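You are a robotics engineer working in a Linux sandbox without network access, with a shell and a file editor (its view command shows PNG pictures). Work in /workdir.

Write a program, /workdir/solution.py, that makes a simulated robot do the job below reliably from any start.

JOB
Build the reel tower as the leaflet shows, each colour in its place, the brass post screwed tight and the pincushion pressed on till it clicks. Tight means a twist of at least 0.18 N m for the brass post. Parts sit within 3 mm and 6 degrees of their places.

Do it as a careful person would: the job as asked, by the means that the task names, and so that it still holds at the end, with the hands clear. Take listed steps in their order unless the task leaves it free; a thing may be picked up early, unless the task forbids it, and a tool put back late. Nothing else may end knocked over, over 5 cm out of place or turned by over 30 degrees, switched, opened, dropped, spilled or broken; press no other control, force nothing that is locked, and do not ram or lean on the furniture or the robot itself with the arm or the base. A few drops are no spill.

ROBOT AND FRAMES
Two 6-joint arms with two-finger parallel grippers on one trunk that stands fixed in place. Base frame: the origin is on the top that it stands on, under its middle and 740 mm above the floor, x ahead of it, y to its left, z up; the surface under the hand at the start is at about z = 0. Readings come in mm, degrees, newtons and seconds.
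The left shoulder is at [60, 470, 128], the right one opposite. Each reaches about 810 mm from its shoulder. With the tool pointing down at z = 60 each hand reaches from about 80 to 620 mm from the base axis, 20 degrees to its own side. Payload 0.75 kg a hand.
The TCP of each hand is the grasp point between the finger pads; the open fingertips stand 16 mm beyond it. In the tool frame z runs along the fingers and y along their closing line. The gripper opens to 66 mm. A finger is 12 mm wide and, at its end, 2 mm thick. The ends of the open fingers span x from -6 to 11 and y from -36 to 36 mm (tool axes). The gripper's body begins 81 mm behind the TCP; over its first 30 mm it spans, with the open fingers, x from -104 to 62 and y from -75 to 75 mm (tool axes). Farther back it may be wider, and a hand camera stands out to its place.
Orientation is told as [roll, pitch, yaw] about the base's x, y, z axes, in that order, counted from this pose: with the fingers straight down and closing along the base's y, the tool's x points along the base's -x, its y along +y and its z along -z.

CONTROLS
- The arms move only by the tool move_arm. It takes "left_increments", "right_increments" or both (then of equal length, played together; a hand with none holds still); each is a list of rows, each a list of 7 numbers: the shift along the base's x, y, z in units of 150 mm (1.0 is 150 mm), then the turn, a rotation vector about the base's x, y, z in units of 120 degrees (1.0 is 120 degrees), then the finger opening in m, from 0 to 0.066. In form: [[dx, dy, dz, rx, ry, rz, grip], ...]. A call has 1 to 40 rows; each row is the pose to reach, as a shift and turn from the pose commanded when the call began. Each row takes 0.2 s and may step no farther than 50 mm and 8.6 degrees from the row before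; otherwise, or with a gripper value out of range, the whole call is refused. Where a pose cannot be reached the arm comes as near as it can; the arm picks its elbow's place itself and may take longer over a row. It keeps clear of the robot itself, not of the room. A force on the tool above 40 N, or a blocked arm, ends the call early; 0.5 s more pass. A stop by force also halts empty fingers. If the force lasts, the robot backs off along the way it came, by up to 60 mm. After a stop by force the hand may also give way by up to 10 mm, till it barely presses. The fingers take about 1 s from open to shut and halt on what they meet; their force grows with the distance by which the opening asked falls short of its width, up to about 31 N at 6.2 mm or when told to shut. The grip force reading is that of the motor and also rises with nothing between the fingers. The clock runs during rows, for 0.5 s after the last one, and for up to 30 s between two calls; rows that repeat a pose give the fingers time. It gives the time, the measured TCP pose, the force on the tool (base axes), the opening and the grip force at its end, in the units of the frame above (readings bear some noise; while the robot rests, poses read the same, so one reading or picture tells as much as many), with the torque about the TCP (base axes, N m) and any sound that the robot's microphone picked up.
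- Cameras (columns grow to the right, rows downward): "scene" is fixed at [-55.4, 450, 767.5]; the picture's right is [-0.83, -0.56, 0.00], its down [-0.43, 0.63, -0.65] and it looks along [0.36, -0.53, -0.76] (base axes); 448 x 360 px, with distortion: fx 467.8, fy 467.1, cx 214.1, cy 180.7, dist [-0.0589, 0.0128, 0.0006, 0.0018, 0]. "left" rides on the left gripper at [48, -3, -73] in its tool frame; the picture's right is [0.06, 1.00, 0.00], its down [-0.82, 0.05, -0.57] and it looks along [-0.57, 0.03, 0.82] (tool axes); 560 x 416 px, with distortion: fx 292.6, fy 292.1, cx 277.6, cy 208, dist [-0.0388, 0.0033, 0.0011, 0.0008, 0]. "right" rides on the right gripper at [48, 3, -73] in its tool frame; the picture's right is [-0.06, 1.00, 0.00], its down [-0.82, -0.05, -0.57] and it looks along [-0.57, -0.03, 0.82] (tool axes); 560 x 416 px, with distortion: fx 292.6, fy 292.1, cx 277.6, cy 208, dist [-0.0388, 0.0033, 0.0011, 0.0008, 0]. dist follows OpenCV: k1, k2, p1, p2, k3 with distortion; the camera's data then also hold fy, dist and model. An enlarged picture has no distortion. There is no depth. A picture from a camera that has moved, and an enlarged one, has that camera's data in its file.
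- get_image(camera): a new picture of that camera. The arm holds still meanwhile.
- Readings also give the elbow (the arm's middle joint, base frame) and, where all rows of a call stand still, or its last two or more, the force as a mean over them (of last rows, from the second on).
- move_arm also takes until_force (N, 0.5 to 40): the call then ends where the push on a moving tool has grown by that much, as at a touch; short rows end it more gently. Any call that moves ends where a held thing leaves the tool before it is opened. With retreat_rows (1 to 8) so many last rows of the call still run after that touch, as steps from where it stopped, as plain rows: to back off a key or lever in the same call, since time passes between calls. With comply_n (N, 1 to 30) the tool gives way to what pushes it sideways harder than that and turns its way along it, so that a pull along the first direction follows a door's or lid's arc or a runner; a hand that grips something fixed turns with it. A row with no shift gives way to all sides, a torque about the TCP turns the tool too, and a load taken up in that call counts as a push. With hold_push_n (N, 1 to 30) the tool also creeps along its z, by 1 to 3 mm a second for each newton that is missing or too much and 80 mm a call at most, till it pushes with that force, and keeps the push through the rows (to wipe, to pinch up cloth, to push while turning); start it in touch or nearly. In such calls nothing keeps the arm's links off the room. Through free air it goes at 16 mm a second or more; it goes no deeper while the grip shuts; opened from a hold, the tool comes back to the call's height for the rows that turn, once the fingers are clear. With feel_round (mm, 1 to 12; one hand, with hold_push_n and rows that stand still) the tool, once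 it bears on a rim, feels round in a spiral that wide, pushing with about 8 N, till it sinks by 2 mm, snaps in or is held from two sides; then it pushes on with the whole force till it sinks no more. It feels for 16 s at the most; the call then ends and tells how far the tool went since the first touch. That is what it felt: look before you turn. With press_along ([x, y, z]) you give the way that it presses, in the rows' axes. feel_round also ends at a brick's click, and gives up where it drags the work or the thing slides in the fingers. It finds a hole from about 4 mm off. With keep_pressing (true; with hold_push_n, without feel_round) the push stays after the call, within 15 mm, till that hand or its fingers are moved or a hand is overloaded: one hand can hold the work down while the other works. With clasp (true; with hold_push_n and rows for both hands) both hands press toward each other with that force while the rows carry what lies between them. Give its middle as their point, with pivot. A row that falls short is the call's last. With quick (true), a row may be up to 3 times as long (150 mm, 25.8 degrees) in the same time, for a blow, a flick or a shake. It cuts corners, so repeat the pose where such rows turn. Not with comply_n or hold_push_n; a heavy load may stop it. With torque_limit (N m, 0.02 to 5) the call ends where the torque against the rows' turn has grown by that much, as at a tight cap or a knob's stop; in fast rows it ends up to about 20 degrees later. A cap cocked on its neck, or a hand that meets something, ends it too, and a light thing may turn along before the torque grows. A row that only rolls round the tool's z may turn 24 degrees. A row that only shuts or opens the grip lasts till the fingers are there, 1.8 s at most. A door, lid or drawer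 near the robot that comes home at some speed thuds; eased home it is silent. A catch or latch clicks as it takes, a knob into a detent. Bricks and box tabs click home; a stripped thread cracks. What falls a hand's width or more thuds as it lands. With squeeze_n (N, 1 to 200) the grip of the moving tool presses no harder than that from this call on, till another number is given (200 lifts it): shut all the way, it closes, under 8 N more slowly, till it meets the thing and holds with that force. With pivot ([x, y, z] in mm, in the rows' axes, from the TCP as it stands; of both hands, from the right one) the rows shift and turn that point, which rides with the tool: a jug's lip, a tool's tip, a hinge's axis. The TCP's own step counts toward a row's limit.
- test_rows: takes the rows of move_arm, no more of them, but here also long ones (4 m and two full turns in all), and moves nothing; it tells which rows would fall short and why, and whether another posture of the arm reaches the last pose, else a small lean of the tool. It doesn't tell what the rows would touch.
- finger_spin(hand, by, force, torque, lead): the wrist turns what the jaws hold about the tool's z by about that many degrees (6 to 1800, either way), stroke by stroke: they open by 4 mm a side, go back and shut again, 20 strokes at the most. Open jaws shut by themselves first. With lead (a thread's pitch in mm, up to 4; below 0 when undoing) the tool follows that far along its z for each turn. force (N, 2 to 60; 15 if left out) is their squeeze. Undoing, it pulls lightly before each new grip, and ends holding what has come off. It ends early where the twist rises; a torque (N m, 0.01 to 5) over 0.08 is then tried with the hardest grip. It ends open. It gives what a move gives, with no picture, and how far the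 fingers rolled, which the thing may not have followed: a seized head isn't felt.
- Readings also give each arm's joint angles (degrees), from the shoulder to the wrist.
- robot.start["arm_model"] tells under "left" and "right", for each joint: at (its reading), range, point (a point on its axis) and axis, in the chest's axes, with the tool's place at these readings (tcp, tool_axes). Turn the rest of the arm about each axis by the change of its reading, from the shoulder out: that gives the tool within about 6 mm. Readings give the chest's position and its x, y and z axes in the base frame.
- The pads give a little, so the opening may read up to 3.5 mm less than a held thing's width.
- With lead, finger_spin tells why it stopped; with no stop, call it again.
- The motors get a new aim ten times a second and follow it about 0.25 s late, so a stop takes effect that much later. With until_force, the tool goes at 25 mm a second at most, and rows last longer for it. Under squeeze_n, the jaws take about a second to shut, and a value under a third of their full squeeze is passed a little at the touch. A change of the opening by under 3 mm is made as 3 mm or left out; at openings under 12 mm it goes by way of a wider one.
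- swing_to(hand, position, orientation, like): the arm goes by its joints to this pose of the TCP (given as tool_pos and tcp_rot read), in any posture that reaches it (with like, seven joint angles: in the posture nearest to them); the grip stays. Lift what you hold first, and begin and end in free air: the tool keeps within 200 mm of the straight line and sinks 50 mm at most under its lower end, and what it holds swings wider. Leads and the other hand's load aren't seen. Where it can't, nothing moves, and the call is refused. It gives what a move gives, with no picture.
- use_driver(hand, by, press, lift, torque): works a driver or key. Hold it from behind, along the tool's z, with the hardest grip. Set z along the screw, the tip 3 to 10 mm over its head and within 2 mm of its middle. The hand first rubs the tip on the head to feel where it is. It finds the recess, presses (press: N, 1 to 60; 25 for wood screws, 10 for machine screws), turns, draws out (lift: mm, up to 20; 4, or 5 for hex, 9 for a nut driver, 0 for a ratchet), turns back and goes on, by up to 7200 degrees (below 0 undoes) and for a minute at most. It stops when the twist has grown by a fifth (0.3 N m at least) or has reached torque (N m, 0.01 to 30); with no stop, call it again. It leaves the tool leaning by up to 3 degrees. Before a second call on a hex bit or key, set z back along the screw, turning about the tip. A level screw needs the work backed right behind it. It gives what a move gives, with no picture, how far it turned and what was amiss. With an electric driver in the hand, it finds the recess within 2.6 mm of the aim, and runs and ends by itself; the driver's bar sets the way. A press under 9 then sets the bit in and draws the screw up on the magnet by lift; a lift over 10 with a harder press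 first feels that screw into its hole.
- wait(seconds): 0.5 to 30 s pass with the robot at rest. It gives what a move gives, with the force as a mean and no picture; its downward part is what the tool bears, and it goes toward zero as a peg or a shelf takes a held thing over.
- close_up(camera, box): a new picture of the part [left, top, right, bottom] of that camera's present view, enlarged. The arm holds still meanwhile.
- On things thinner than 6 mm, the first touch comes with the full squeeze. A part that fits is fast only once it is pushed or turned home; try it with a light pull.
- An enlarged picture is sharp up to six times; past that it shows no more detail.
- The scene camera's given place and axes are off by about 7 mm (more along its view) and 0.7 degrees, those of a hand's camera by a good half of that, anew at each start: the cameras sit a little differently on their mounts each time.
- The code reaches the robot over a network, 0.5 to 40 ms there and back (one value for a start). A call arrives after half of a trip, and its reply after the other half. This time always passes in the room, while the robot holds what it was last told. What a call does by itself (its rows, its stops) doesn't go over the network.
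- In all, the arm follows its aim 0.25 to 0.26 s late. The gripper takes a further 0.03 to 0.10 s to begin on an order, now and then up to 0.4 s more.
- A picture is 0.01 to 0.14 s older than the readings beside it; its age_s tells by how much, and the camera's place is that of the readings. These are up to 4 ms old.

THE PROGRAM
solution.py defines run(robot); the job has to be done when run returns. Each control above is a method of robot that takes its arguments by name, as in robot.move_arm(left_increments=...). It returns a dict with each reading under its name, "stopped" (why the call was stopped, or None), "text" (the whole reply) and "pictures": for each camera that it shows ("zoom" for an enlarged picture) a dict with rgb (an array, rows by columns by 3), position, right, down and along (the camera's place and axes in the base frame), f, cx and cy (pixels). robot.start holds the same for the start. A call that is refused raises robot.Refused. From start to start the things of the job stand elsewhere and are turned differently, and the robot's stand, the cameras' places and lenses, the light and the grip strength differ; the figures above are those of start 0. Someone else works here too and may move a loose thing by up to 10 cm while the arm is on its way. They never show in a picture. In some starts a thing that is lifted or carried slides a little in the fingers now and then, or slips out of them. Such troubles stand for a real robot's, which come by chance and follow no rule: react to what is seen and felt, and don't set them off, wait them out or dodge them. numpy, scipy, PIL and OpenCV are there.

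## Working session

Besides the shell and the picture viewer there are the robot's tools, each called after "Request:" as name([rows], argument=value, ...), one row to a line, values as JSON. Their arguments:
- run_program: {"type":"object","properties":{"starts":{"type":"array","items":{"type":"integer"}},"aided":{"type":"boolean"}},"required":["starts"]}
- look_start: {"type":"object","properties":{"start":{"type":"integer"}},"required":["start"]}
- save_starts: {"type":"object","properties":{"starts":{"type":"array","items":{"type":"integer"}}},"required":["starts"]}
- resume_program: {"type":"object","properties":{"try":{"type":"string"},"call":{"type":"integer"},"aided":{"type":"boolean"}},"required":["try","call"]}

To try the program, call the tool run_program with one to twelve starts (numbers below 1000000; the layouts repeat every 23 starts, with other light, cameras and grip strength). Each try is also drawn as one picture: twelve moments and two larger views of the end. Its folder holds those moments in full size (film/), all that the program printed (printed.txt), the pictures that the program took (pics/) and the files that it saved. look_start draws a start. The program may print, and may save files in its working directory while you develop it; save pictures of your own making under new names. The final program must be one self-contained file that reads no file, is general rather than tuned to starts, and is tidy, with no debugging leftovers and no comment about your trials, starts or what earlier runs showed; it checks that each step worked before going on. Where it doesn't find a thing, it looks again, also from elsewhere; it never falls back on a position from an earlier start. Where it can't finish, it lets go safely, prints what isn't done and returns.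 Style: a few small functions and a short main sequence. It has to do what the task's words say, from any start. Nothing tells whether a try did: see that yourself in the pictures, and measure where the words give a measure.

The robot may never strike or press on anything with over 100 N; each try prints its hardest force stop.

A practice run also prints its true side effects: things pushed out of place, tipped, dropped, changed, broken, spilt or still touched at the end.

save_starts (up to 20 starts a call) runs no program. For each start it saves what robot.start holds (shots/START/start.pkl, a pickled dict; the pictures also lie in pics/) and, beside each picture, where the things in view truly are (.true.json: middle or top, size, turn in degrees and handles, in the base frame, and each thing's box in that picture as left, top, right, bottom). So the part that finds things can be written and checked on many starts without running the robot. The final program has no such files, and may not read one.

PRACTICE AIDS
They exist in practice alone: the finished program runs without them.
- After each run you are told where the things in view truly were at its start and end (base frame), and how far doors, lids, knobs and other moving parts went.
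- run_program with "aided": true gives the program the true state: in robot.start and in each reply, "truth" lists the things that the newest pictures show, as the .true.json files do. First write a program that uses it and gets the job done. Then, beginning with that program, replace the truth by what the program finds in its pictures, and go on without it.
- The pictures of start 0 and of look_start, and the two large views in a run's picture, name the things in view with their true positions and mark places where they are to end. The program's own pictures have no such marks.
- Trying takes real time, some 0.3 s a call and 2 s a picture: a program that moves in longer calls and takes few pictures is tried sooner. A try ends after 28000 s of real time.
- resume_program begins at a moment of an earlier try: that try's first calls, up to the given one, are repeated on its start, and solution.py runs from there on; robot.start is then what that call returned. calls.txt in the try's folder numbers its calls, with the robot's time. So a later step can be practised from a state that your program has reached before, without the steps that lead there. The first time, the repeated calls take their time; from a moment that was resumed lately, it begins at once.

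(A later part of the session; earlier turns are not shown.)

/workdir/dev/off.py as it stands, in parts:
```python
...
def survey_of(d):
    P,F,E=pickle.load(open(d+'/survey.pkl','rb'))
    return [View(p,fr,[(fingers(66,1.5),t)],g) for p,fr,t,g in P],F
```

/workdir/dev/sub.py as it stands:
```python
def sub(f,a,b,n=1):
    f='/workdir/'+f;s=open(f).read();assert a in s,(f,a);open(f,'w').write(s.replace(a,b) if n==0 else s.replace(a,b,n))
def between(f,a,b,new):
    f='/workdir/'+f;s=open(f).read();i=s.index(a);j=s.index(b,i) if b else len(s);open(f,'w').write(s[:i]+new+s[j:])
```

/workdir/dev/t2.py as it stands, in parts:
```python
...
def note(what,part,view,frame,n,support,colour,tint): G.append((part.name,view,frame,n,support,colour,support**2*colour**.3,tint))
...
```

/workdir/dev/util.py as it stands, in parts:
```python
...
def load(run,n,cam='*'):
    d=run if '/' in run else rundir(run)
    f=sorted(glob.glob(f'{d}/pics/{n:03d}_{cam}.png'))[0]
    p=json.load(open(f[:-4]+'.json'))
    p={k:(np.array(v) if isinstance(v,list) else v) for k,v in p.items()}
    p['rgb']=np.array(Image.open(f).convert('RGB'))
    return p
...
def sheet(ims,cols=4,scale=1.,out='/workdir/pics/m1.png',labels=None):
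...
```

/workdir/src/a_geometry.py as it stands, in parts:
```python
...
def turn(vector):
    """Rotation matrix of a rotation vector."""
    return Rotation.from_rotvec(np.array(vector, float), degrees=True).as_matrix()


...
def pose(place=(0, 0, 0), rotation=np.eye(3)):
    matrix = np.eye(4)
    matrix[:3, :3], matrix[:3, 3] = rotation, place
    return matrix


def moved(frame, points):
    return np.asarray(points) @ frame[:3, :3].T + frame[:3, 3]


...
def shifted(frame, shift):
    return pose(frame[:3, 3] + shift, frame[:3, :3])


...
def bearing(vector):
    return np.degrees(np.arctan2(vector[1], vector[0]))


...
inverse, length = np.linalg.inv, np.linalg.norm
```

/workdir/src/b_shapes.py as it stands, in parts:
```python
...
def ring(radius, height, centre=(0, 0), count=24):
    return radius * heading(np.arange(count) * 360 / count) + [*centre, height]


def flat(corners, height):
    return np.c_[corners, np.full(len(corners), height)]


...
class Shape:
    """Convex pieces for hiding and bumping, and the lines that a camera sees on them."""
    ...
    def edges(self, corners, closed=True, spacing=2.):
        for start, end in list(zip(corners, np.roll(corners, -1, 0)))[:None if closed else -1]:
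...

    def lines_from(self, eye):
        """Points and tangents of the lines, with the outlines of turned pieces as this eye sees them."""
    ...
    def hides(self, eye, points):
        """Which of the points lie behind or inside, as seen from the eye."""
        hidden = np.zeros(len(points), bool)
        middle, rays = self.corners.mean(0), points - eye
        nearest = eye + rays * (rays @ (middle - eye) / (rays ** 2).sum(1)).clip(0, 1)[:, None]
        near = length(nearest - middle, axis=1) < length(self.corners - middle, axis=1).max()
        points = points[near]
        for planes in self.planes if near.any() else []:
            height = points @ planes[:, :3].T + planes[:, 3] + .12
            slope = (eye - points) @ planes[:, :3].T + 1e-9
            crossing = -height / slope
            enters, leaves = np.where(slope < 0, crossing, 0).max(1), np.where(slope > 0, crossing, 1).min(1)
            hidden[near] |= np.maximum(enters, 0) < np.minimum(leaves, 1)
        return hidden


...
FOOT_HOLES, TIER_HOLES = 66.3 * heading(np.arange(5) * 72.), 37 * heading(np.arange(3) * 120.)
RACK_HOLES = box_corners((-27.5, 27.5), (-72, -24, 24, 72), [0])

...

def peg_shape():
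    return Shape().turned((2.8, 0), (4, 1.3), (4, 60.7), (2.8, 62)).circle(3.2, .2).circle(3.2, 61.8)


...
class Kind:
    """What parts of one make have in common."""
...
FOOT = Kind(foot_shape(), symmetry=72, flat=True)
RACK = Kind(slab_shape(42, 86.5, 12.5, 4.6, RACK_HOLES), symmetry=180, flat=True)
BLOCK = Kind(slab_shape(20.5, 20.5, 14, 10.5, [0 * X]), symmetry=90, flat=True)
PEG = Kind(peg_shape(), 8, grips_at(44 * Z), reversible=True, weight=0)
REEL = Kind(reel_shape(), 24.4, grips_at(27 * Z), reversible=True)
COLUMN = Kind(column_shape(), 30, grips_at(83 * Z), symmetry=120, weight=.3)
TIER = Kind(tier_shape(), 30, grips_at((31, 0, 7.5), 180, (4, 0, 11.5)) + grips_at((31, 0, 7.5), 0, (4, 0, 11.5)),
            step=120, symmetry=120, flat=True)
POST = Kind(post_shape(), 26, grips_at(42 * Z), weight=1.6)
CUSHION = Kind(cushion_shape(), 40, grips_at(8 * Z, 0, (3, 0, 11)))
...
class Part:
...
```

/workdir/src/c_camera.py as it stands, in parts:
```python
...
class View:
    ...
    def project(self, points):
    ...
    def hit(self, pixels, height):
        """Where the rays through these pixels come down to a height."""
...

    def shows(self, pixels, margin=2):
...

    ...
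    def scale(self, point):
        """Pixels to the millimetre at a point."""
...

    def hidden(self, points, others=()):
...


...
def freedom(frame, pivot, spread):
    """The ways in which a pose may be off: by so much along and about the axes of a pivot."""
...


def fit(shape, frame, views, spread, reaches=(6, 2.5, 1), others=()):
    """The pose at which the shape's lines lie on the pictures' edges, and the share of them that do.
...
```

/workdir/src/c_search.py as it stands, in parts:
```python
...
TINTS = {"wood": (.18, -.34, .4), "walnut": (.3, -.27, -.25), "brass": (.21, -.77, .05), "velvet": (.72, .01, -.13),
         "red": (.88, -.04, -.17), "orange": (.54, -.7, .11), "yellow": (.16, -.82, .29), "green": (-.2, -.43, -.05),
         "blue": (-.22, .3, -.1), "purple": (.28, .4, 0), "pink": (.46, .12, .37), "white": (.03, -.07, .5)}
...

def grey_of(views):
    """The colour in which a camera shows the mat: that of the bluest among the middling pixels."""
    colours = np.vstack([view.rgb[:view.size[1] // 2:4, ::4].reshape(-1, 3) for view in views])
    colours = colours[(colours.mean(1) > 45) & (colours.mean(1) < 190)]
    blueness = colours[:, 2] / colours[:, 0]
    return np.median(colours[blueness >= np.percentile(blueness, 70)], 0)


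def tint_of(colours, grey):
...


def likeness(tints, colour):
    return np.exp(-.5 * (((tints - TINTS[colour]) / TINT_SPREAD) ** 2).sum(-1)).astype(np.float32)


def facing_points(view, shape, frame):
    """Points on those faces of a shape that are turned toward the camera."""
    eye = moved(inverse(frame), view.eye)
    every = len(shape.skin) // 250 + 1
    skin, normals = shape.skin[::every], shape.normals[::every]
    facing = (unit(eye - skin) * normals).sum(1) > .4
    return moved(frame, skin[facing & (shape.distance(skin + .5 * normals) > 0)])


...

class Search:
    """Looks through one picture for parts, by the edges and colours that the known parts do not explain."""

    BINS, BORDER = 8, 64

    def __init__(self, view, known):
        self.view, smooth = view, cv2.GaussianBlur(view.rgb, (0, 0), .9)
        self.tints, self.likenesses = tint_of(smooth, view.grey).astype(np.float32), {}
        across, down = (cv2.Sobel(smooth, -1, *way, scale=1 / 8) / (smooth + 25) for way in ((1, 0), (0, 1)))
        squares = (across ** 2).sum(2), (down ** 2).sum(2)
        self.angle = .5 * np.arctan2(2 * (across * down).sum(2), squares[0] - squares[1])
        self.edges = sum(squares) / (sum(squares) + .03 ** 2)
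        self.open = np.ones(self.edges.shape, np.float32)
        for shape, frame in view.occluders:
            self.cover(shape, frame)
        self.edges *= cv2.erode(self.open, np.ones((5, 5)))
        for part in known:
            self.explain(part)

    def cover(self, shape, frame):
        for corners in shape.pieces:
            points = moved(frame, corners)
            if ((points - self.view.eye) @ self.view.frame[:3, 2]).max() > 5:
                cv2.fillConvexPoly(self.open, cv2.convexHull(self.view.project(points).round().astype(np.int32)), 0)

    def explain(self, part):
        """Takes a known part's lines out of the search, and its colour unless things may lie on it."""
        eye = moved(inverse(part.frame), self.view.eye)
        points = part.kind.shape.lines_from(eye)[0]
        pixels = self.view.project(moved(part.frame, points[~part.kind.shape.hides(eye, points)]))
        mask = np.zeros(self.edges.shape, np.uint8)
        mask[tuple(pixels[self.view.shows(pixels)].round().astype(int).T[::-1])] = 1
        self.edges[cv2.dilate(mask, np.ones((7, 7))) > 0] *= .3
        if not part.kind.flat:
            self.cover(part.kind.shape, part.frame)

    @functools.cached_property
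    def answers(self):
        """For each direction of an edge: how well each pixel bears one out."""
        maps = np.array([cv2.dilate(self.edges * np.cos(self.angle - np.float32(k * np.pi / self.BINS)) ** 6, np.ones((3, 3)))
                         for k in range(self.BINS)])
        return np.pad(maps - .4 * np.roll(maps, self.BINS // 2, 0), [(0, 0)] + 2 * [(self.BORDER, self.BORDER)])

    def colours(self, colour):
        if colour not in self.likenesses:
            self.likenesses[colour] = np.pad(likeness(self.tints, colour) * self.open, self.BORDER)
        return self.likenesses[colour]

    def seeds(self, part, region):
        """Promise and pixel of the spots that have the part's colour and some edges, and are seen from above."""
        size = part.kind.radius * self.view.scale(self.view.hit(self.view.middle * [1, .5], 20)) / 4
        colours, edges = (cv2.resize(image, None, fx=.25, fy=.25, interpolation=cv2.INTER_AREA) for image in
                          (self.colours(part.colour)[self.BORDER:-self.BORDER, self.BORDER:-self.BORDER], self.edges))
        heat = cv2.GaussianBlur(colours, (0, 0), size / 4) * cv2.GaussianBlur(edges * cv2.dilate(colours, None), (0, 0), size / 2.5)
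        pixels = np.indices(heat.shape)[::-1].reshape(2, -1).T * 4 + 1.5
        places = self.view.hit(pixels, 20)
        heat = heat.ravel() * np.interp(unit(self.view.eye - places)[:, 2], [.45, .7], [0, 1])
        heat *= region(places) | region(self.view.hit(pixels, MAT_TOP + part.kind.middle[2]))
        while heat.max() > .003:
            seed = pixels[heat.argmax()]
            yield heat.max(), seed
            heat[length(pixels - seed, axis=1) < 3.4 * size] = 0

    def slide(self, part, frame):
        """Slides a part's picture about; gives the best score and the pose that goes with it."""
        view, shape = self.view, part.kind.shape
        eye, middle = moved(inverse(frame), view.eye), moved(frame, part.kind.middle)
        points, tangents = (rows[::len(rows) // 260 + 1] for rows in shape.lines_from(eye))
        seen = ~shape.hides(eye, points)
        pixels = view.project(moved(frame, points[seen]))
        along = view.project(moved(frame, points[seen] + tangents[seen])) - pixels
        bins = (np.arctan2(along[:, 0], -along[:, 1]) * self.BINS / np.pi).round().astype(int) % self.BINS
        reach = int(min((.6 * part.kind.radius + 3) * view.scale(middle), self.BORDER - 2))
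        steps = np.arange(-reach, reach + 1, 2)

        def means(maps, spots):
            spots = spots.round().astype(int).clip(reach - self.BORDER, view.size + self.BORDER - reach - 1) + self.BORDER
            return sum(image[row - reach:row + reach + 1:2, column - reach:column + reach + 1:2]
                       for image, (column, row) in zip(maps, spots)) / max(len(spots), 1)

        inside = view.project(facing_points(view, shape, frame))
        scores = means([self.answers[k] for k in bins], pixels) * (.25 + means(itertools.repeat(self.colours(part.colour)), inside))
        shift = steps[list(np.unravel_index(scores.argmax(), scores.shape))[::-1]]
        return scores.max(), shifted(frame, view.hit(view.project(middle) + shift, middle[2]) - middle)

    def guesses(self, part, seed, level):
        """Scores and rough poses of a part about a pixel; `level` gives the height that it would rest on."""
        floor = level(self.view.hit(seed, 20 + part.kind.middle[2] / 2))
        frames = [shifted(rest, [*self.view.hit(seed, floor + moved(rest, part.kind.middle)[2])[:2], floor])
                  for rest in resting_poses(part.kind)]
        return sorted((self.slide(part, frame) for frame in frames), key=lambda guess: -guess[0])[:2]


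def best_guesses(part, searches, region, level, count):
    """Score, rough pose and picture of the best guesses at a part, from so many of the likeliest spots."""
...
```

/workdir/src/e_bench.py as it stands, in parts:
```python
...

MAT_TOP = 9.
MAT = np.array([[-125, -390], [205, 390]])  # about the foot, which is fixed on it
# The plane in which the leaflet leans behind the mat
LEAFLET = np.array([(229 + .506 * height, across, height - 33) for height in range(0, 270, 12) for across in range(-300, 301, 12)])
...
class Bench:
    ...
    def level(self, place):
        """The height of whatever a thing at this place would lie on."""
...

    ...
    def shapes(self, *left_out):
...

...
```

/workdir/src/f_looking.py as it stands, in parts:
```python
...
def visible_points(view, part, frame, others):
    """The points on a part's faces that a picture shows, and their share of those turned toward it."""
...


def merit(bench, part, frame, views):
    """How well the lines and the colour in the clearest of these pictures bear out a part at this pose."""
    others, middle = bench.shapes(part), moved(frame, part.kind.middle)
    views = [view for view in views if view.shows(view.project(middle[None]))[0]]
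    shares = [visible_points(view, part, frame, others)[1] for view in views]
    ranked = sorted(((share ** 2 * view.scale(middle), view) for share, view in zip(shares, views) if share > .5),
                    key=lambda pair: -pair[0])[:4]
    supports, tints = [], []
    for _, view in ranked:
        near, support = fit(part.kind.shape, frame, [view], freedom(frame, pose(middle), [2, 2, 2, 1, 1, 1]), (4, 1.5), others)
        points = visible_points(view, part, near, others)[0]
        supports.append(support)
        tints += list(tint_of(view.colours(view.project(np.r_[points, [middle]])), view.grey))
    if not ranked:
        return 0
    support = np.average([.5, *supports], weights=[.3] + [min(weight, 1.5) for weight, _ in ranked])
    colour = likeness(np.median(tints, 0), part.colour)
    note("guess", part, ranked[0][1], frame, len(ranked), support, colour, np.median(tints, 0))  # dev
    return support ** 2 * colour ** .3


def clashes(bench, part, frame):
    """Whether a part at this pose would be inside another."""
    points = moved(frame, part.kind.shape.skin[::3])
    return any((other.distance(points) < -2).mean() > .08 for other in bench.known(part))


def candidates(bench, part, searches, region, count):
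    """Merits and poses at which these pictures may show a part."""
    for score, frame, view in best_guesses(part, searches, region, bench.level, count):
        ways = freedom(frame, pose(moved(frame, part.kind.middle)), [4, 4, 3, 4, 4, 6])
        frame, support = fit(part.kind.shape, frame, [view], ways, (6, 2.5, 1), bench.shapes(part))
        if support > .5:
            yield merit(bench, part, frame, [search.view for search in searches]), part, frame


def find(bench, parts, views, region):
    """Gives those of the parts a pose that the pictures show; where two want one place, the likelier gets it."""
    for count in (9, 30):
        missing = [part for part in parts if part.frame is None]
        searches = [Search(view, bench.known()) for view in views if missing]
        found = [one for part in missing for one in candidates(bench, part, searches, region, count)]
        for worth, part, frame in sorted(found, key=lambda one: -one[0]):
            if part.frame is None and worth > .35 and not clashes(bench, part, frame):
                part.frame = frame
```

```bash
cd /workdir && python3 - <<'E'
import sys; sys.path.insert(0,'dev')
from sub import *
between('src/c_search.py','TINTS = ','def grey_of','''TINTS = {"wood": (.18, -.34, .38), "walnut": (.29, -.27, -.2), "brass": (.21, -.75, .06), "velvet": (.7, .01, -.13),
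         "red": (.8, -.07, -.1), "orange": (.51, -.65, .14), "yellow": (.16, -.76, .26), "green": (-.17, -.42, -.04),
         "blue": (-.16, .28, -.08), "purple": (.27, .37, 0), "pink": (.46, .11, .32), "white": (.03, -.07, .48)}


''')
between('src/c_search.py','def likeness','def facing_points','''def likeness(tints, colour):
    """How like a colour these tints are; its strength varies more than its hue."""
    red, blue, _ = tint = TINTS[colour]
    gaps = (tints - np.float32(tint)) @ np.float32(turn(bearing(tint) * Z) / [.08 + .17 * np.hypot(red, blue), .08, .4])
    return np.exp(-.5 * (gaps ** 2).sum(-1))


''')
sub('src/b_shapes.py','''def peg_shape():''','''def mat_shape():
    """The edges of the mat, about the foot that is fixed on it."""
    shape = Shape()
    for inset, height in (0, -33), (0, -24), (4, -24):
        low, high = MAT + [[inset], [-inset]]
        shape.edges(flat([low, (high[0], low[1]), high, (low[0], high[1])], height))
    return shape


def peg_shape():''')
sub('src/b_shapes.py','''RACK_HOLES = box''','''MAT, MAT_TOP = np.array([[-125, -390], [205, 390]]), 9.
RACK_HOLES = box''')
between('src/e_bench.py','MAT_TOP = 9.','# The plane','')
sub('src/b_shapes.py','''RACK = Kind(''','''MAT_EDGES = mat_shape()
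RACK = Kind(''')
between('src/c_search.py','        for part in known:\n','    def cover','''        for part in known:
            self.explain(part)

''')
between('src/c_search.py','    def explain','    @functools.cached_property\n    def answers','''    def explain(self, part):
        """Takes a known part's lines out of the search, and its colour unless things may lie on it."""
        eye = moved(inverse(part.frame), self.view.eye)
        points = part.kind.shape.lines_from(eye)[0]
        points = np.r_[points[~part.kind.shape.hides(eye, points)], MAT_EDGES.points[:None if part.kind is FOOT else 0]]
        pixels = self.view.project(moved(part.frame, points))
        mask = np.zeros(self.edges.shape, np.uint8)
        mask[tuple(pixels[self.view.shows(pixels)].round().astype(int).T[::-1])] = 1
        size = int(4 * self.view.scale(part.middle)) * 2 + 3
        self.novelty[cv2.dilate(mask, np.ones((min(size, 21),) * 2)) > 0] = .15
        if not part.kind.flat:
            self.cover(part.kind.shape, part.frame)

''')
sub('src/c_search.py','''        self.open = np.ones(self.edges.shape, np.float32)''','''        self.open, self.novelty = np.ones((2, *self.edges.shape), np.float32)''')
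sub('src/c_search.py','''        maps = np.array([cv2.dilate(self.edges * np.cos(''','''        edges = self.edges * (.4 + .6 * self.novelty)
        maps = np.array([cv2.dilate(edges * np.cos(''')
sub('src/c_search.py','''self.BORDER:-self.BORDER], self.edges))''','''self.BORDER:-self.BORDER], self.edges * self.novelty))''')
sub('src/f_looking.py','worth > .35','worth > .25')
E
cat > /tmp/d3.py <<'E'
import sys,time; sys.path.insert(0,'dev')
from off import *
K=dict(rack=RACK,block=BLOCK,cushion=CUSHION,post=POST,tier=TIER,column=COLUMN,peg=PEG,foot=FOOT)
s=7;d=f'runs/019_start{s}';V,F=survey_of(d);P=[Part(n,K.get(n,REEL),n,f) for n,f in pickle.load(open(d+'/found.pkl','rb')) if f is not None and n in('foot','rack','block','peg')]
ims=[]
for v in V[1:14:3]+V[3:4]:
    S=Search(v,P);ims+=[v.rgb*(.4+.6*S.novelty[...,None]),255*np.dstack([S.edges*S.novelty,S.edges*S.novelty*S.colours('wood')[64:-64,64:-64],.3*S.colours('wood')[64:-64,64:-64]])]
sheet(ims,4,.8)
E
python3 /tmp/d3.py
```

```text
(no output)
```

View /workdir/pics/m1.png

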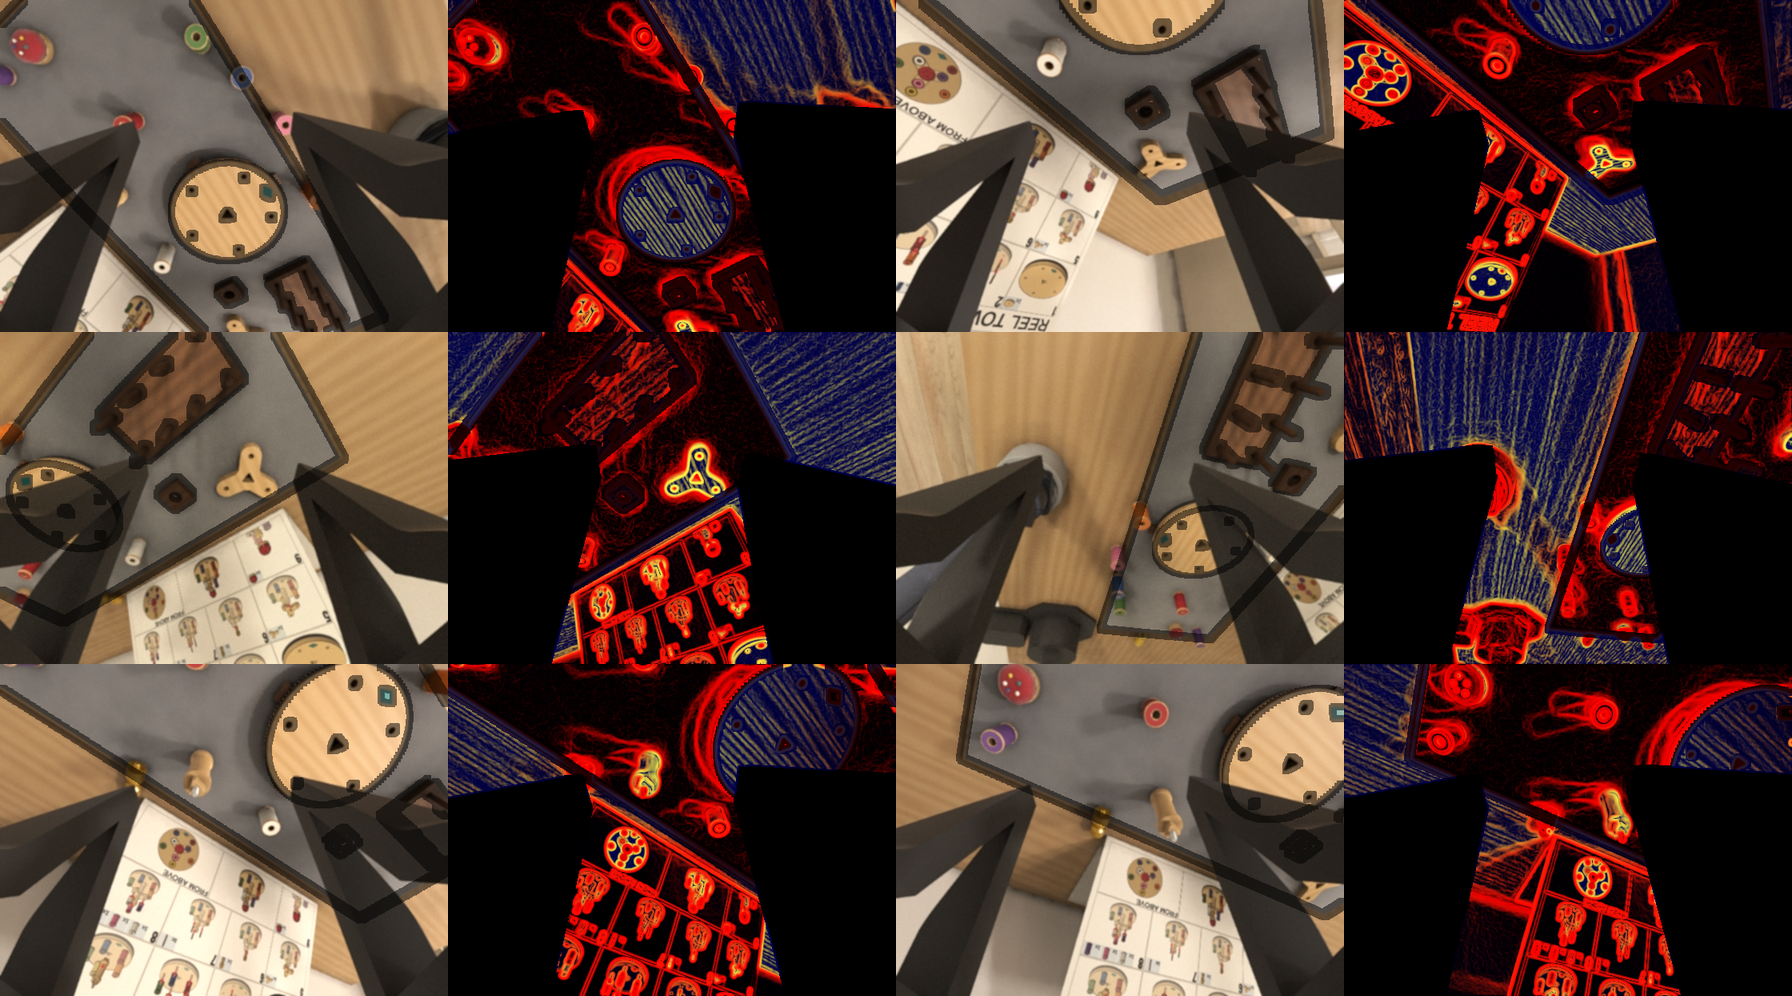

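```bash
cd /workdir && python3 - <<'E'
import sys; sys.path.insert(0,'dev')
from sub import *
between('src/c_search.py','    def __init__(self, view, known):','    def cover','''    def __init__(self, view, known):
        self.view, smooth = view, cv2.GaussianBlur(view.rgb, (0, 0), .9)
        self.tints, self.likenesses = tint_of(smooth, view.grey).astype(np.float32), {}
        across, down = (cv2.Sobel(smooth, -1, *way, scale=1 / 8) / (smooth + 25) for way in ((1, 0), (0, 1)))
        squares = (across ** 2).sum(2), (down ** 2).sum(2)
        angle = .5 * np.arctan2(2 * (across * down).sum(2), squares[0] - squares[1])
        self.open, self.explained = np.ones(angle.shape, np.float32), np.zeros((self.BINS, *angle.shape), np.uint8)
        for shape, frame in view.occluders:
            self.cover(shape, frame)
        strength = sum(squares) / (sum(squares) + .03 ** 2) * cv2.erode(self.open, np.ones((5, 5)))
        for part in known:
            self.explain(part.kind.shape, part.frame)
            if part.kind is FOOT:
                self.explain(MAT_EDGES, part.frame)
            elif not part.kind.flat:
                self.cover(part.kind.shape, part.frame)
        # For each direction of an edge: how well each pixel bears one out
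        self.edges = np.array([strength * np.cos(angle - np.float32(k * np.pi / self.BINS)) ** 6
                               * (1 - .7 * cv2.dilate(self.explained[k], np.ones((7, 7)))).astype(np.float32) for k in range(self.BINS)])
        spread = np.array([cv2.dilate(edges, np.ones((3, 3))) for edges in self.edges])
        self.answers = np.pad(spread - .4 * np.roll(spread, self.BINS // 2, 0), [(0, 0)] + 2 * [(self.BORDER, self.BORDER)])

''')
between('src/c_search.py','    def explain','    def colours','''    def lines(self, shape, frame, most):
        """Pixels on the visible lines of a shape, and the directions of the edges there."""
        eye = moved(inverse(frame), self.view.eye)
        points, tangents = (rows[::len(rows) // most + 1] for rows in shape.lines_from(eye))
        seen = ~shape.hides(eye, points)
        pixels = self.view.project(moved(frame, points[seen]))
        along = self.view.project(moved(frame, points[seen] + tangents[seen])) - pixels
        return pixels, (np.arctan2(along[:, 0], -along[:, 1]) * self.BINS / np.pi).round().astype(int) % self.BINS

    def explain(self, shape, frame):
        pixels, bins = self.lines(shape, frame, 9999)
        shown = self.view.shows(pixels)
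        columns, rows = pixels[shown].round().astype(int).T
        self.explained[(bins[shown] + [[-1], [0], [1]]) % self.BINS, rows, columns] = 1

''')
sub('src/c_search.py','self.edges * self.novelty))','self.edges.max(0) ** 3))')
between('src/c_search.py','        eye, middle = moved(inverse(frame), view.eye), moved(frame, part.kind.middle)','        reach = int(','''        (pixels, bins), middle = self.lines(shape, frame, 260), moved(frame, part.kind.middle)
''')
sub('src/b_shapes.py','''        hidden = np.zeros(len(points), bool)
        middle, rays''','''        hidden = np.zeros(len(points), bool)
        if not self.planes:
            return hidden
        middle, rays''')
sub('src/c_search.py','heat.max() > .003','heat.max() > .002')
E
export OMP_NUM_THREADS=1; (python3 dev/t2.py 2 5 6 7 9 12 > /tmp/a.txt 2>&1 & python3 dev/t2.py 13 15 16 18 20 22 > /tmp/b.txt 2>&1; wait); cat /tmp/a.txt /tmp/b.txt
```

```text
2: rac 0.63 blo 0.83/0.34 cus 0.73 pos 0.61 red 0.61 ora 0.68 yel 0.56 gre 0.54 blu 0.64 pur 0.63 pin 0.42 whi 0.64 tie 0.70 col 0.53 45
5: rac 0.59 blo 0.81 cus 0.87 pos 0.53 red 0.57 ora 0.49 yel 0.66 gre 0.55 blu 0.53 pur 0.68 pin 0.54 whi 0.60 tie 0.81 col 0.50 36
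6: rac 0.60 blo 0.80 cus 0.64 pos 0.51/0.33 red 0.55 ora 0.41 yel 0.55 gre 0.55 blu 0.45 pur 0.58 pin 0.45 whi 0.53 tie 0.86 col 0.59 29
7: rac 0.63 blo 0.83 cus 0.59 post MISSING [[4.0, 0.43, 0.34, 0.13], [4.0, 0.42, 0.39, 0.13], [3.0, 0.43, 0.87, 0.18], [3.0, 0.46, 0.21, 0.13], [3.0, 0.45, 0.92, 0.2], [3.0, 0.43, 0.85, 0.18]] red 0.32 ora 0.46 yel 0.56 gre 0.37 blu 0.43 pur 0.41 pin 0.39 whi 0.52 tie 0.65 col 0.46 35
9: rac 0.65 blo 0.88 cus 0.67 pos 0.58/0.28 red 0.57 ora 0.40 yel 0.41 gre 0.69 blu 0.51 pur 0.57 pin 0.44 whi 0.67 tie 0.80 col 0.51 26
12: rac 0.64 blo 0.86 cus 0.79 pos 0.61/0.28 red 0.71 ora 0.69 yel 0.44 gre 0.64 blu 0.34 pur 0.60 pin 0.43 whi 0.60 tie 0.81 col 0.47 39
13: rac 0.64 blo 0.84/0.34 cus 0.65 pos 0.70 red 0.65 ora 0.53 yel 0.61 gre 0.55 blu 0.37 pur 0.62 pin 0.46 whi 0.45 tie 0.79 col 0.48 43
15: rac 0.64 blo 0.84 cus 0.41 pos 0.60/0.27 red 0.63 ora 0.62 yel 0.53 gre 0.58 blu 0.55 pur 0.59 pin 0.63 whi 0.56 tie 0.74 col 0.54 35
16: rac 0.62 blo 0.79/0.28 cus 0.75 pos 0.59 red 0.69 ora 0.40 yel 0.64 gre 0.56 blu 0.46 pur 0.57 pin 0.48 whi 0.62/0.32 tie 0.80 col 0.50 32
18: rac 0.54 blo 0.87 cus 0.57 pos 0.40 red 0.36 ora 0.34 yel 0.41 gre 0.37 blu 0.40 pur 0.64 pin 0.44 whi 0.50 tie 0.39 column MISSING [[4.0, 0.48, 0.79, 0.22], [4.0, 0.48, 0.79, 0.22], [4.0, 0.47, 0.79, 0.2], [4.0, 0.49, 0.72, 0.22], [4.0, 0.47, 0.73, 0.2]] 42
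20: rac 0.60 blo 0.77/0.29 cus 0.61 pos 0.64 red 0.57 ora 0.47 yel 0.51 gre 0.46 blu 0.50 pur 0.54 pin 0.60 whi 0.52 tie 0.81 col 0.51 36
22: rac 0.65 blo 0.78/0.31 cus 0.70 pos 0.48 red 0.50 ora 0.37 yel 0.48 gre 0.39 blu 0.53 pur 0.51 pin 0.38 whi 0.49 tie 0.78 col 0.43 35
```

```bash
cd /workdir && cat > /tmp/d4.py <<'E'
import sys,time; sys.path.insert(0,'dev')
from off import *
V,F=survey_of('runs/019_start18');sheet([v.rgb for v in V],4,.8)
V,F=survey_of('runs/019_start7');ims=[]
T=pickle.load(open('runs/019_start7/truth.pkl','rb'));print([t for t in T if 'post' in t['name']])
for v in V:
    m=v.project(np.array([[475.,-260,15]]))
    if v.shows(m)[0] and not v.hidden(np.array([[475.,-260,15]]))[0]: ims.append(cv2.resize(cv2.getRectSubPix(v.rgb.astype('u1'),(100,100),tuple(map(float,m[0]))),None,fx=3,fy=3,interpolation=cv2.INTER_CUBIC))
sheet(ims,6,1,'pics/m2.png')
E
python3 /tmp/d4.py
```

```text
[]
```

View /workdir/pics/m1.png

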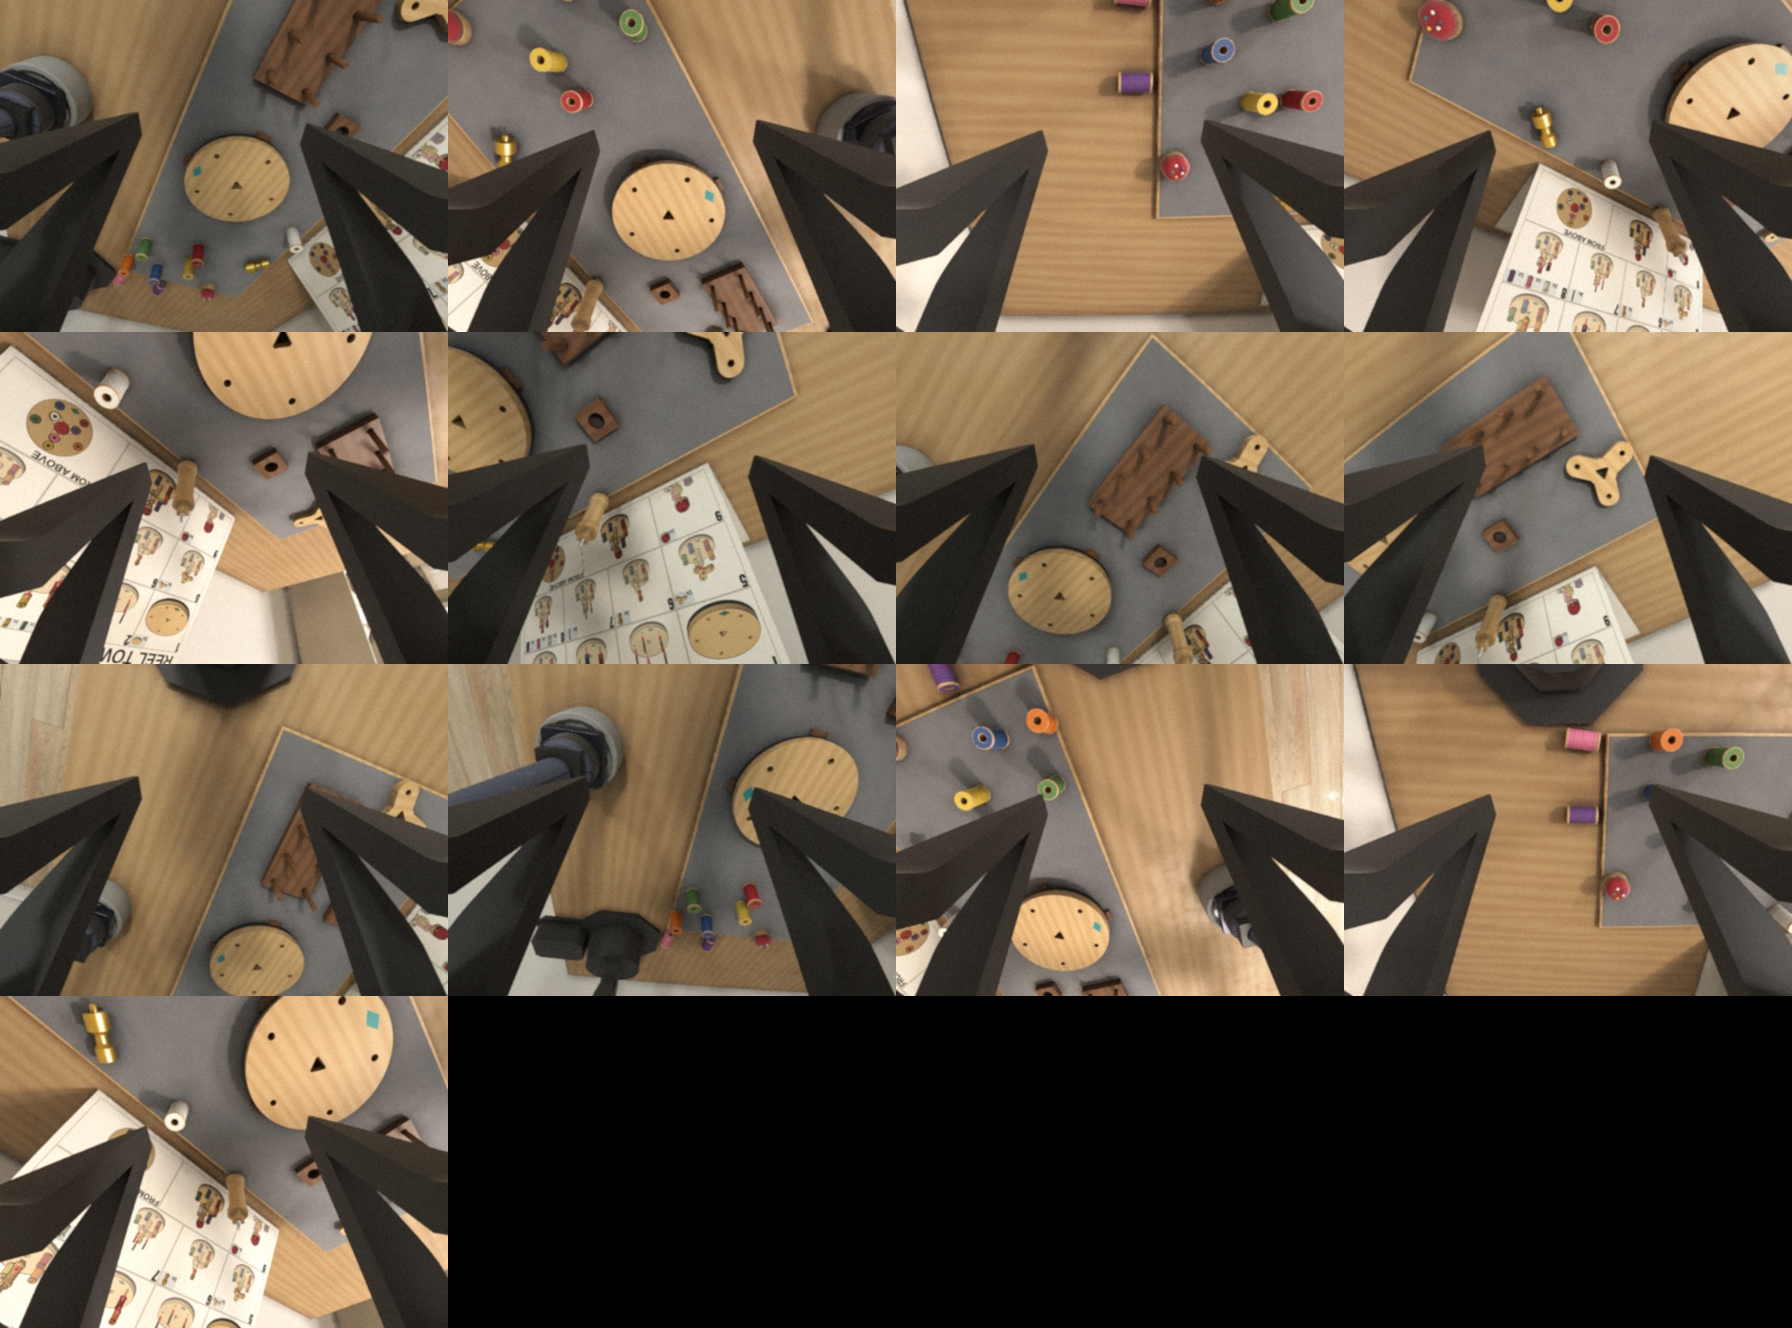

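View /workdir/pics/m2.png

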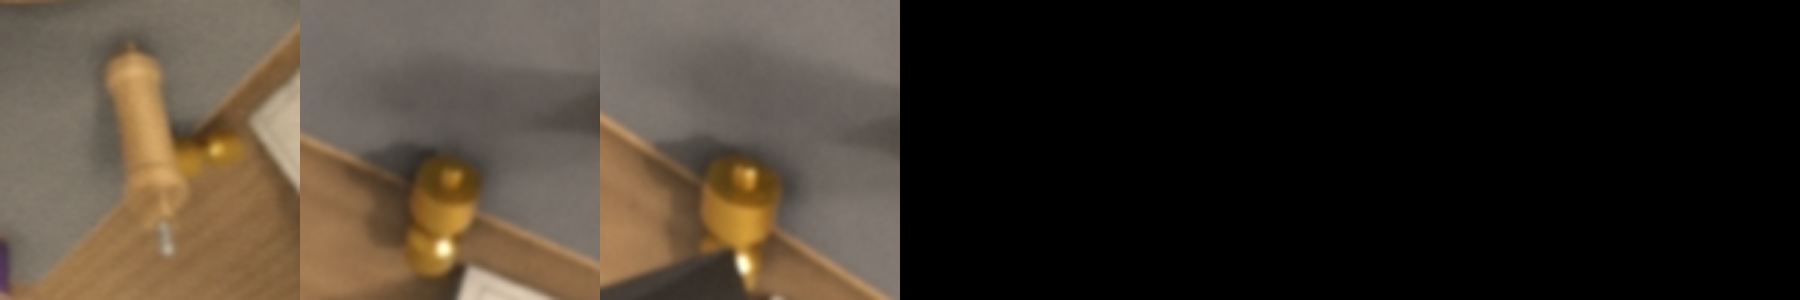

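```bash
cd /workdir && python3 - <<'E'
import sys; sys.path.insert(0,'dev')
from sub import *
between('src/c_search.py','@functools.cache\ndef resting_poses','class Search','''@functools.cache
def resting_poses(kind, uneven):
    """The poses in which such a part can rest at z = 0, with its middle over the origin; it may lean at a step."""
    step = np.degrees(6 / kind.radius)
    turns = [turn(angle * Z) for angle in (np.arange(0, kind.symmetry, step) if kind.flat else [0])]
    if not kind.flat:
        turns += [turn(angle * Z) @ turn(tilt * Y) for angle in np.arange(0, 180 if kind.reversible else 360, step)
                  for tilt in ([90, 73, 107] if uneven and kind.radius < 40 else [90])]
    return [pose(-(rotation @ kind.middle) * [1, 1, 0] - (kind.shape.corners @ rotation[2]).min() * Z, rotation)
            for rotation in turns]


''')
between('src/c_search.py','        floor = level(self.view.hit(seed','        return sorted((self.slide','''        place = self.view.hit(seed, 20 + part.kind.middle[2] / 2)
        floor, around = level(place), {level(point) for point in place + ring(part.kind.radius, 0, count=6)}
        frames = [shifted(rest, [*self.view.hit(seed, floor + moved(rest, part.kind.middle)[2])[:2], floor])
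                  for rest in resting_poses(part.kind, len(around) > 1)]
''')
between('src/f_looking.py','def merit','def clashes','''def clearest(part, frame, views, others):
    """Weights and pictures of the few that show a part at this pose best."""
    middle = moved(frame, part.kind.middle)
    shares = [(visible_points(view, part, frame, others)[1], view) for view in views if view.shows(view.project(middle))]
    return sorted(((share ** 2 * view.scale(middle), view) for share, view in shares if share > .5), key=lambda pair: -pair[0])[:4]


def merit(bench, part, frame, views):
    """How well the lines and the colour in these pictures bear out a part near this pose, and the pose that fits them."""
    others, shape = bench.shapes(part), part.kind.shape
    ranked, pivot = clearest(part, frame, views, others), pose(moved(frame, part.kind.middle))
    if not ranked:
        return 0, frame
    frame, _ = fit(shape, frame, [view for _, view in ranked], freedom(frame, pivot, [4, 4, 4, 4, 4, 4]), (9, 4), others)
    supports, tints = [], []
    for _, view in ranked:
        near, support = fit(shape, frame, [view], freedom(frame, pivot, [2, 2, 1, 1, 1, 1]), (3, 1.2), others)
        supports.append(support)
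        tints += list(tint_of(view.colours(view.project(np.r_[visible_points(view, part, near, others)[0], [pivot[:3, 3]]])), view.grey))
    support = np.average([.5, *supports], weights=[.3] + [min(weight, 2) for weight, _ in ranked])
    colour = likeness(np.median(tints, 0), part.colour)
    note("guess", part, ranked[0][1], frame, len(ranked), support, colour, np.median(tints, 0))  # dev
    return support ** 2 * colour ** .3, frame


''')
between('src/f_looking.py','def candidates','def find','''def candidates(bench, part, searches, region, count):
    """Merits and poses at which these pictures may show a part."""
    tried = []
    for score, frame, view in best_guesses(part, searches, region, bench.level, count):
        ways = freedom(frame, pose(moved(frame, part.kind.middle)), [4, 4, 3, 4, 4, 6])
        frame, support = fit(part.kind.shape, frame, [view], ways, (6, 2.5, 1), bench.shapes(part))
        ends = moved(frame, [0 * Z, 2 * part.kind.middle, 20 * X * part.kind.flat])
        if support > .5 and all(abs(ends - other).max() > 4 for other in tried):
            tried.append(ends)
            yield *merit(bench, part, frame, [search.view for search in searches]), part


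''')
sub('src/f_looking.py','for worth, part, frame in sorted','for worth, frame, part in sorted')
E
export OMP_NUM_THREADS=1; (python3 dev/t2.py 2 5 6 7 9 12 > /tmp/a.txt 2>&1 & python3 dev/t2.py 13 15 16 18 20 22 > /tmp/b.txt 2>&1; wait); cat /tmp/a.txt /tmp/b.txt; python3 -c "
import sys; sys.path.insert(0,'dev')
from util import *
sheet([f'pics/s{s}.png' for s in (2,5,6,7,9,12,13,15,16,18,20,22)],1,1)"
```

```text
2: rac 0.63 blo 0.82/0.32 cus 0.74 pos 0.61 red 0.58 ora 0.65 yel 0.54 gre 0.52 blu 0.63 pur 0.64 pin 0.42 whi 0.64 tie 0.70 col 0.54 57
5: rac 0.56 blo 0.81/0.28 cus 0.86 pos 0.50 red 0.58 ora 0.49 yel 0.63 gre 0.51 blu 0.51 pur 0.68 pin 0.51 whi 0.59/0.25 tie 0.81 col 0.54 42
6: rac 0.60 blo 0.80 cus 0.61 pos 0.52/0.40 red 0.53 ora 0.38 yel 0.51 gre 0.55 blu 0.41 pur 0.55 pin 0.39 whi 0.56 tie 0.86 col 0.58 37
7: rac 0.62 blo 0.81 cus 0.56 pos 0.46 red 0.30 ora 0.42 yel 0.53 gre 0.36 blu 0.46 pur 0.42 pin 0.36 whi 0.53 tie 0.65 col 0.46 44
9: rac 0.65 blo 0.88 cus 0.67 pos 0.58/0.40 red 0.49 ora 0.36 yel 0.39 gre 0.68 blu 0.49 pur 0.55 pin 0.43 whi 0.66 tie 0.80 col 0.52 33
12: rac 0.64 blo 0.85/0.26 cus 0.79 pos 0.59/0.40 red 0.69 ora 0.70 yel 0.42 gre 0.64 blu 0.33 pur 0.58 pin 0.39 whi 0.61 tie 0.81 col 0.48 48
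13: rac 0.64 blo 0.83/0.35 cus 0.60 pos 0.70 red 0.62 ora 0.50 yel 0.60 gre 0.58 blu 0.37 pur 0.61 pin 0.39 whi 0.40 tie 0.79 col 0.47 51
15: rac 0.64 blo 0.83 cus 0.41 pos 0.58/0.33 red 0.58 ora 0.62 yel 0.53 gre 0.59 blu 0.53 pur 0.52 pin 0.61 whi 0.55 tie 0.74 col 0.54 35
16: rac 0.62 blo 0.82/0.29 cus 0.72 pos 0.59 red 0.66 ora 0.36 yel 0.63 gre 0.55 blu 0.50 pur 0.59 pin 0.48 whi 0.64/0.33 tie 0.79 col 0.58 32
18: rac 0.54 blo 0.87 cus 0.48 pos 0.42 red 0.36 ora 0.36 yel 0.38 gre 0.36 blu 0.34 pur 0.61 pin 0.46 whi 0.51 tie 0.39 column MISSING [[4.0, 0.48, 0.8, 0.21], [4.0, 0.48, 0.8, 0.21], [4.0, 0.49, 0.77, 0.22]] 46
20: rac 0.60 blo 0.76/0.29 cus 0.61 pos 0.63 red 0.56 ora 0.44 yel 0.49 gre 0.50 blu 0.50 pur 0.54 pin 0.59 whi 0.52 tie 0.80 col 0.49 31
22: rac 0.65 blo 0.78/0.29 cus 0.66 pos 0.48 red 0.51 ora 0.34 yel 0.48 gre 0.41 blu 0.49 pur 0.49 pin 0.35 whi 0.50 tie 0.74 col 0.43 38
```

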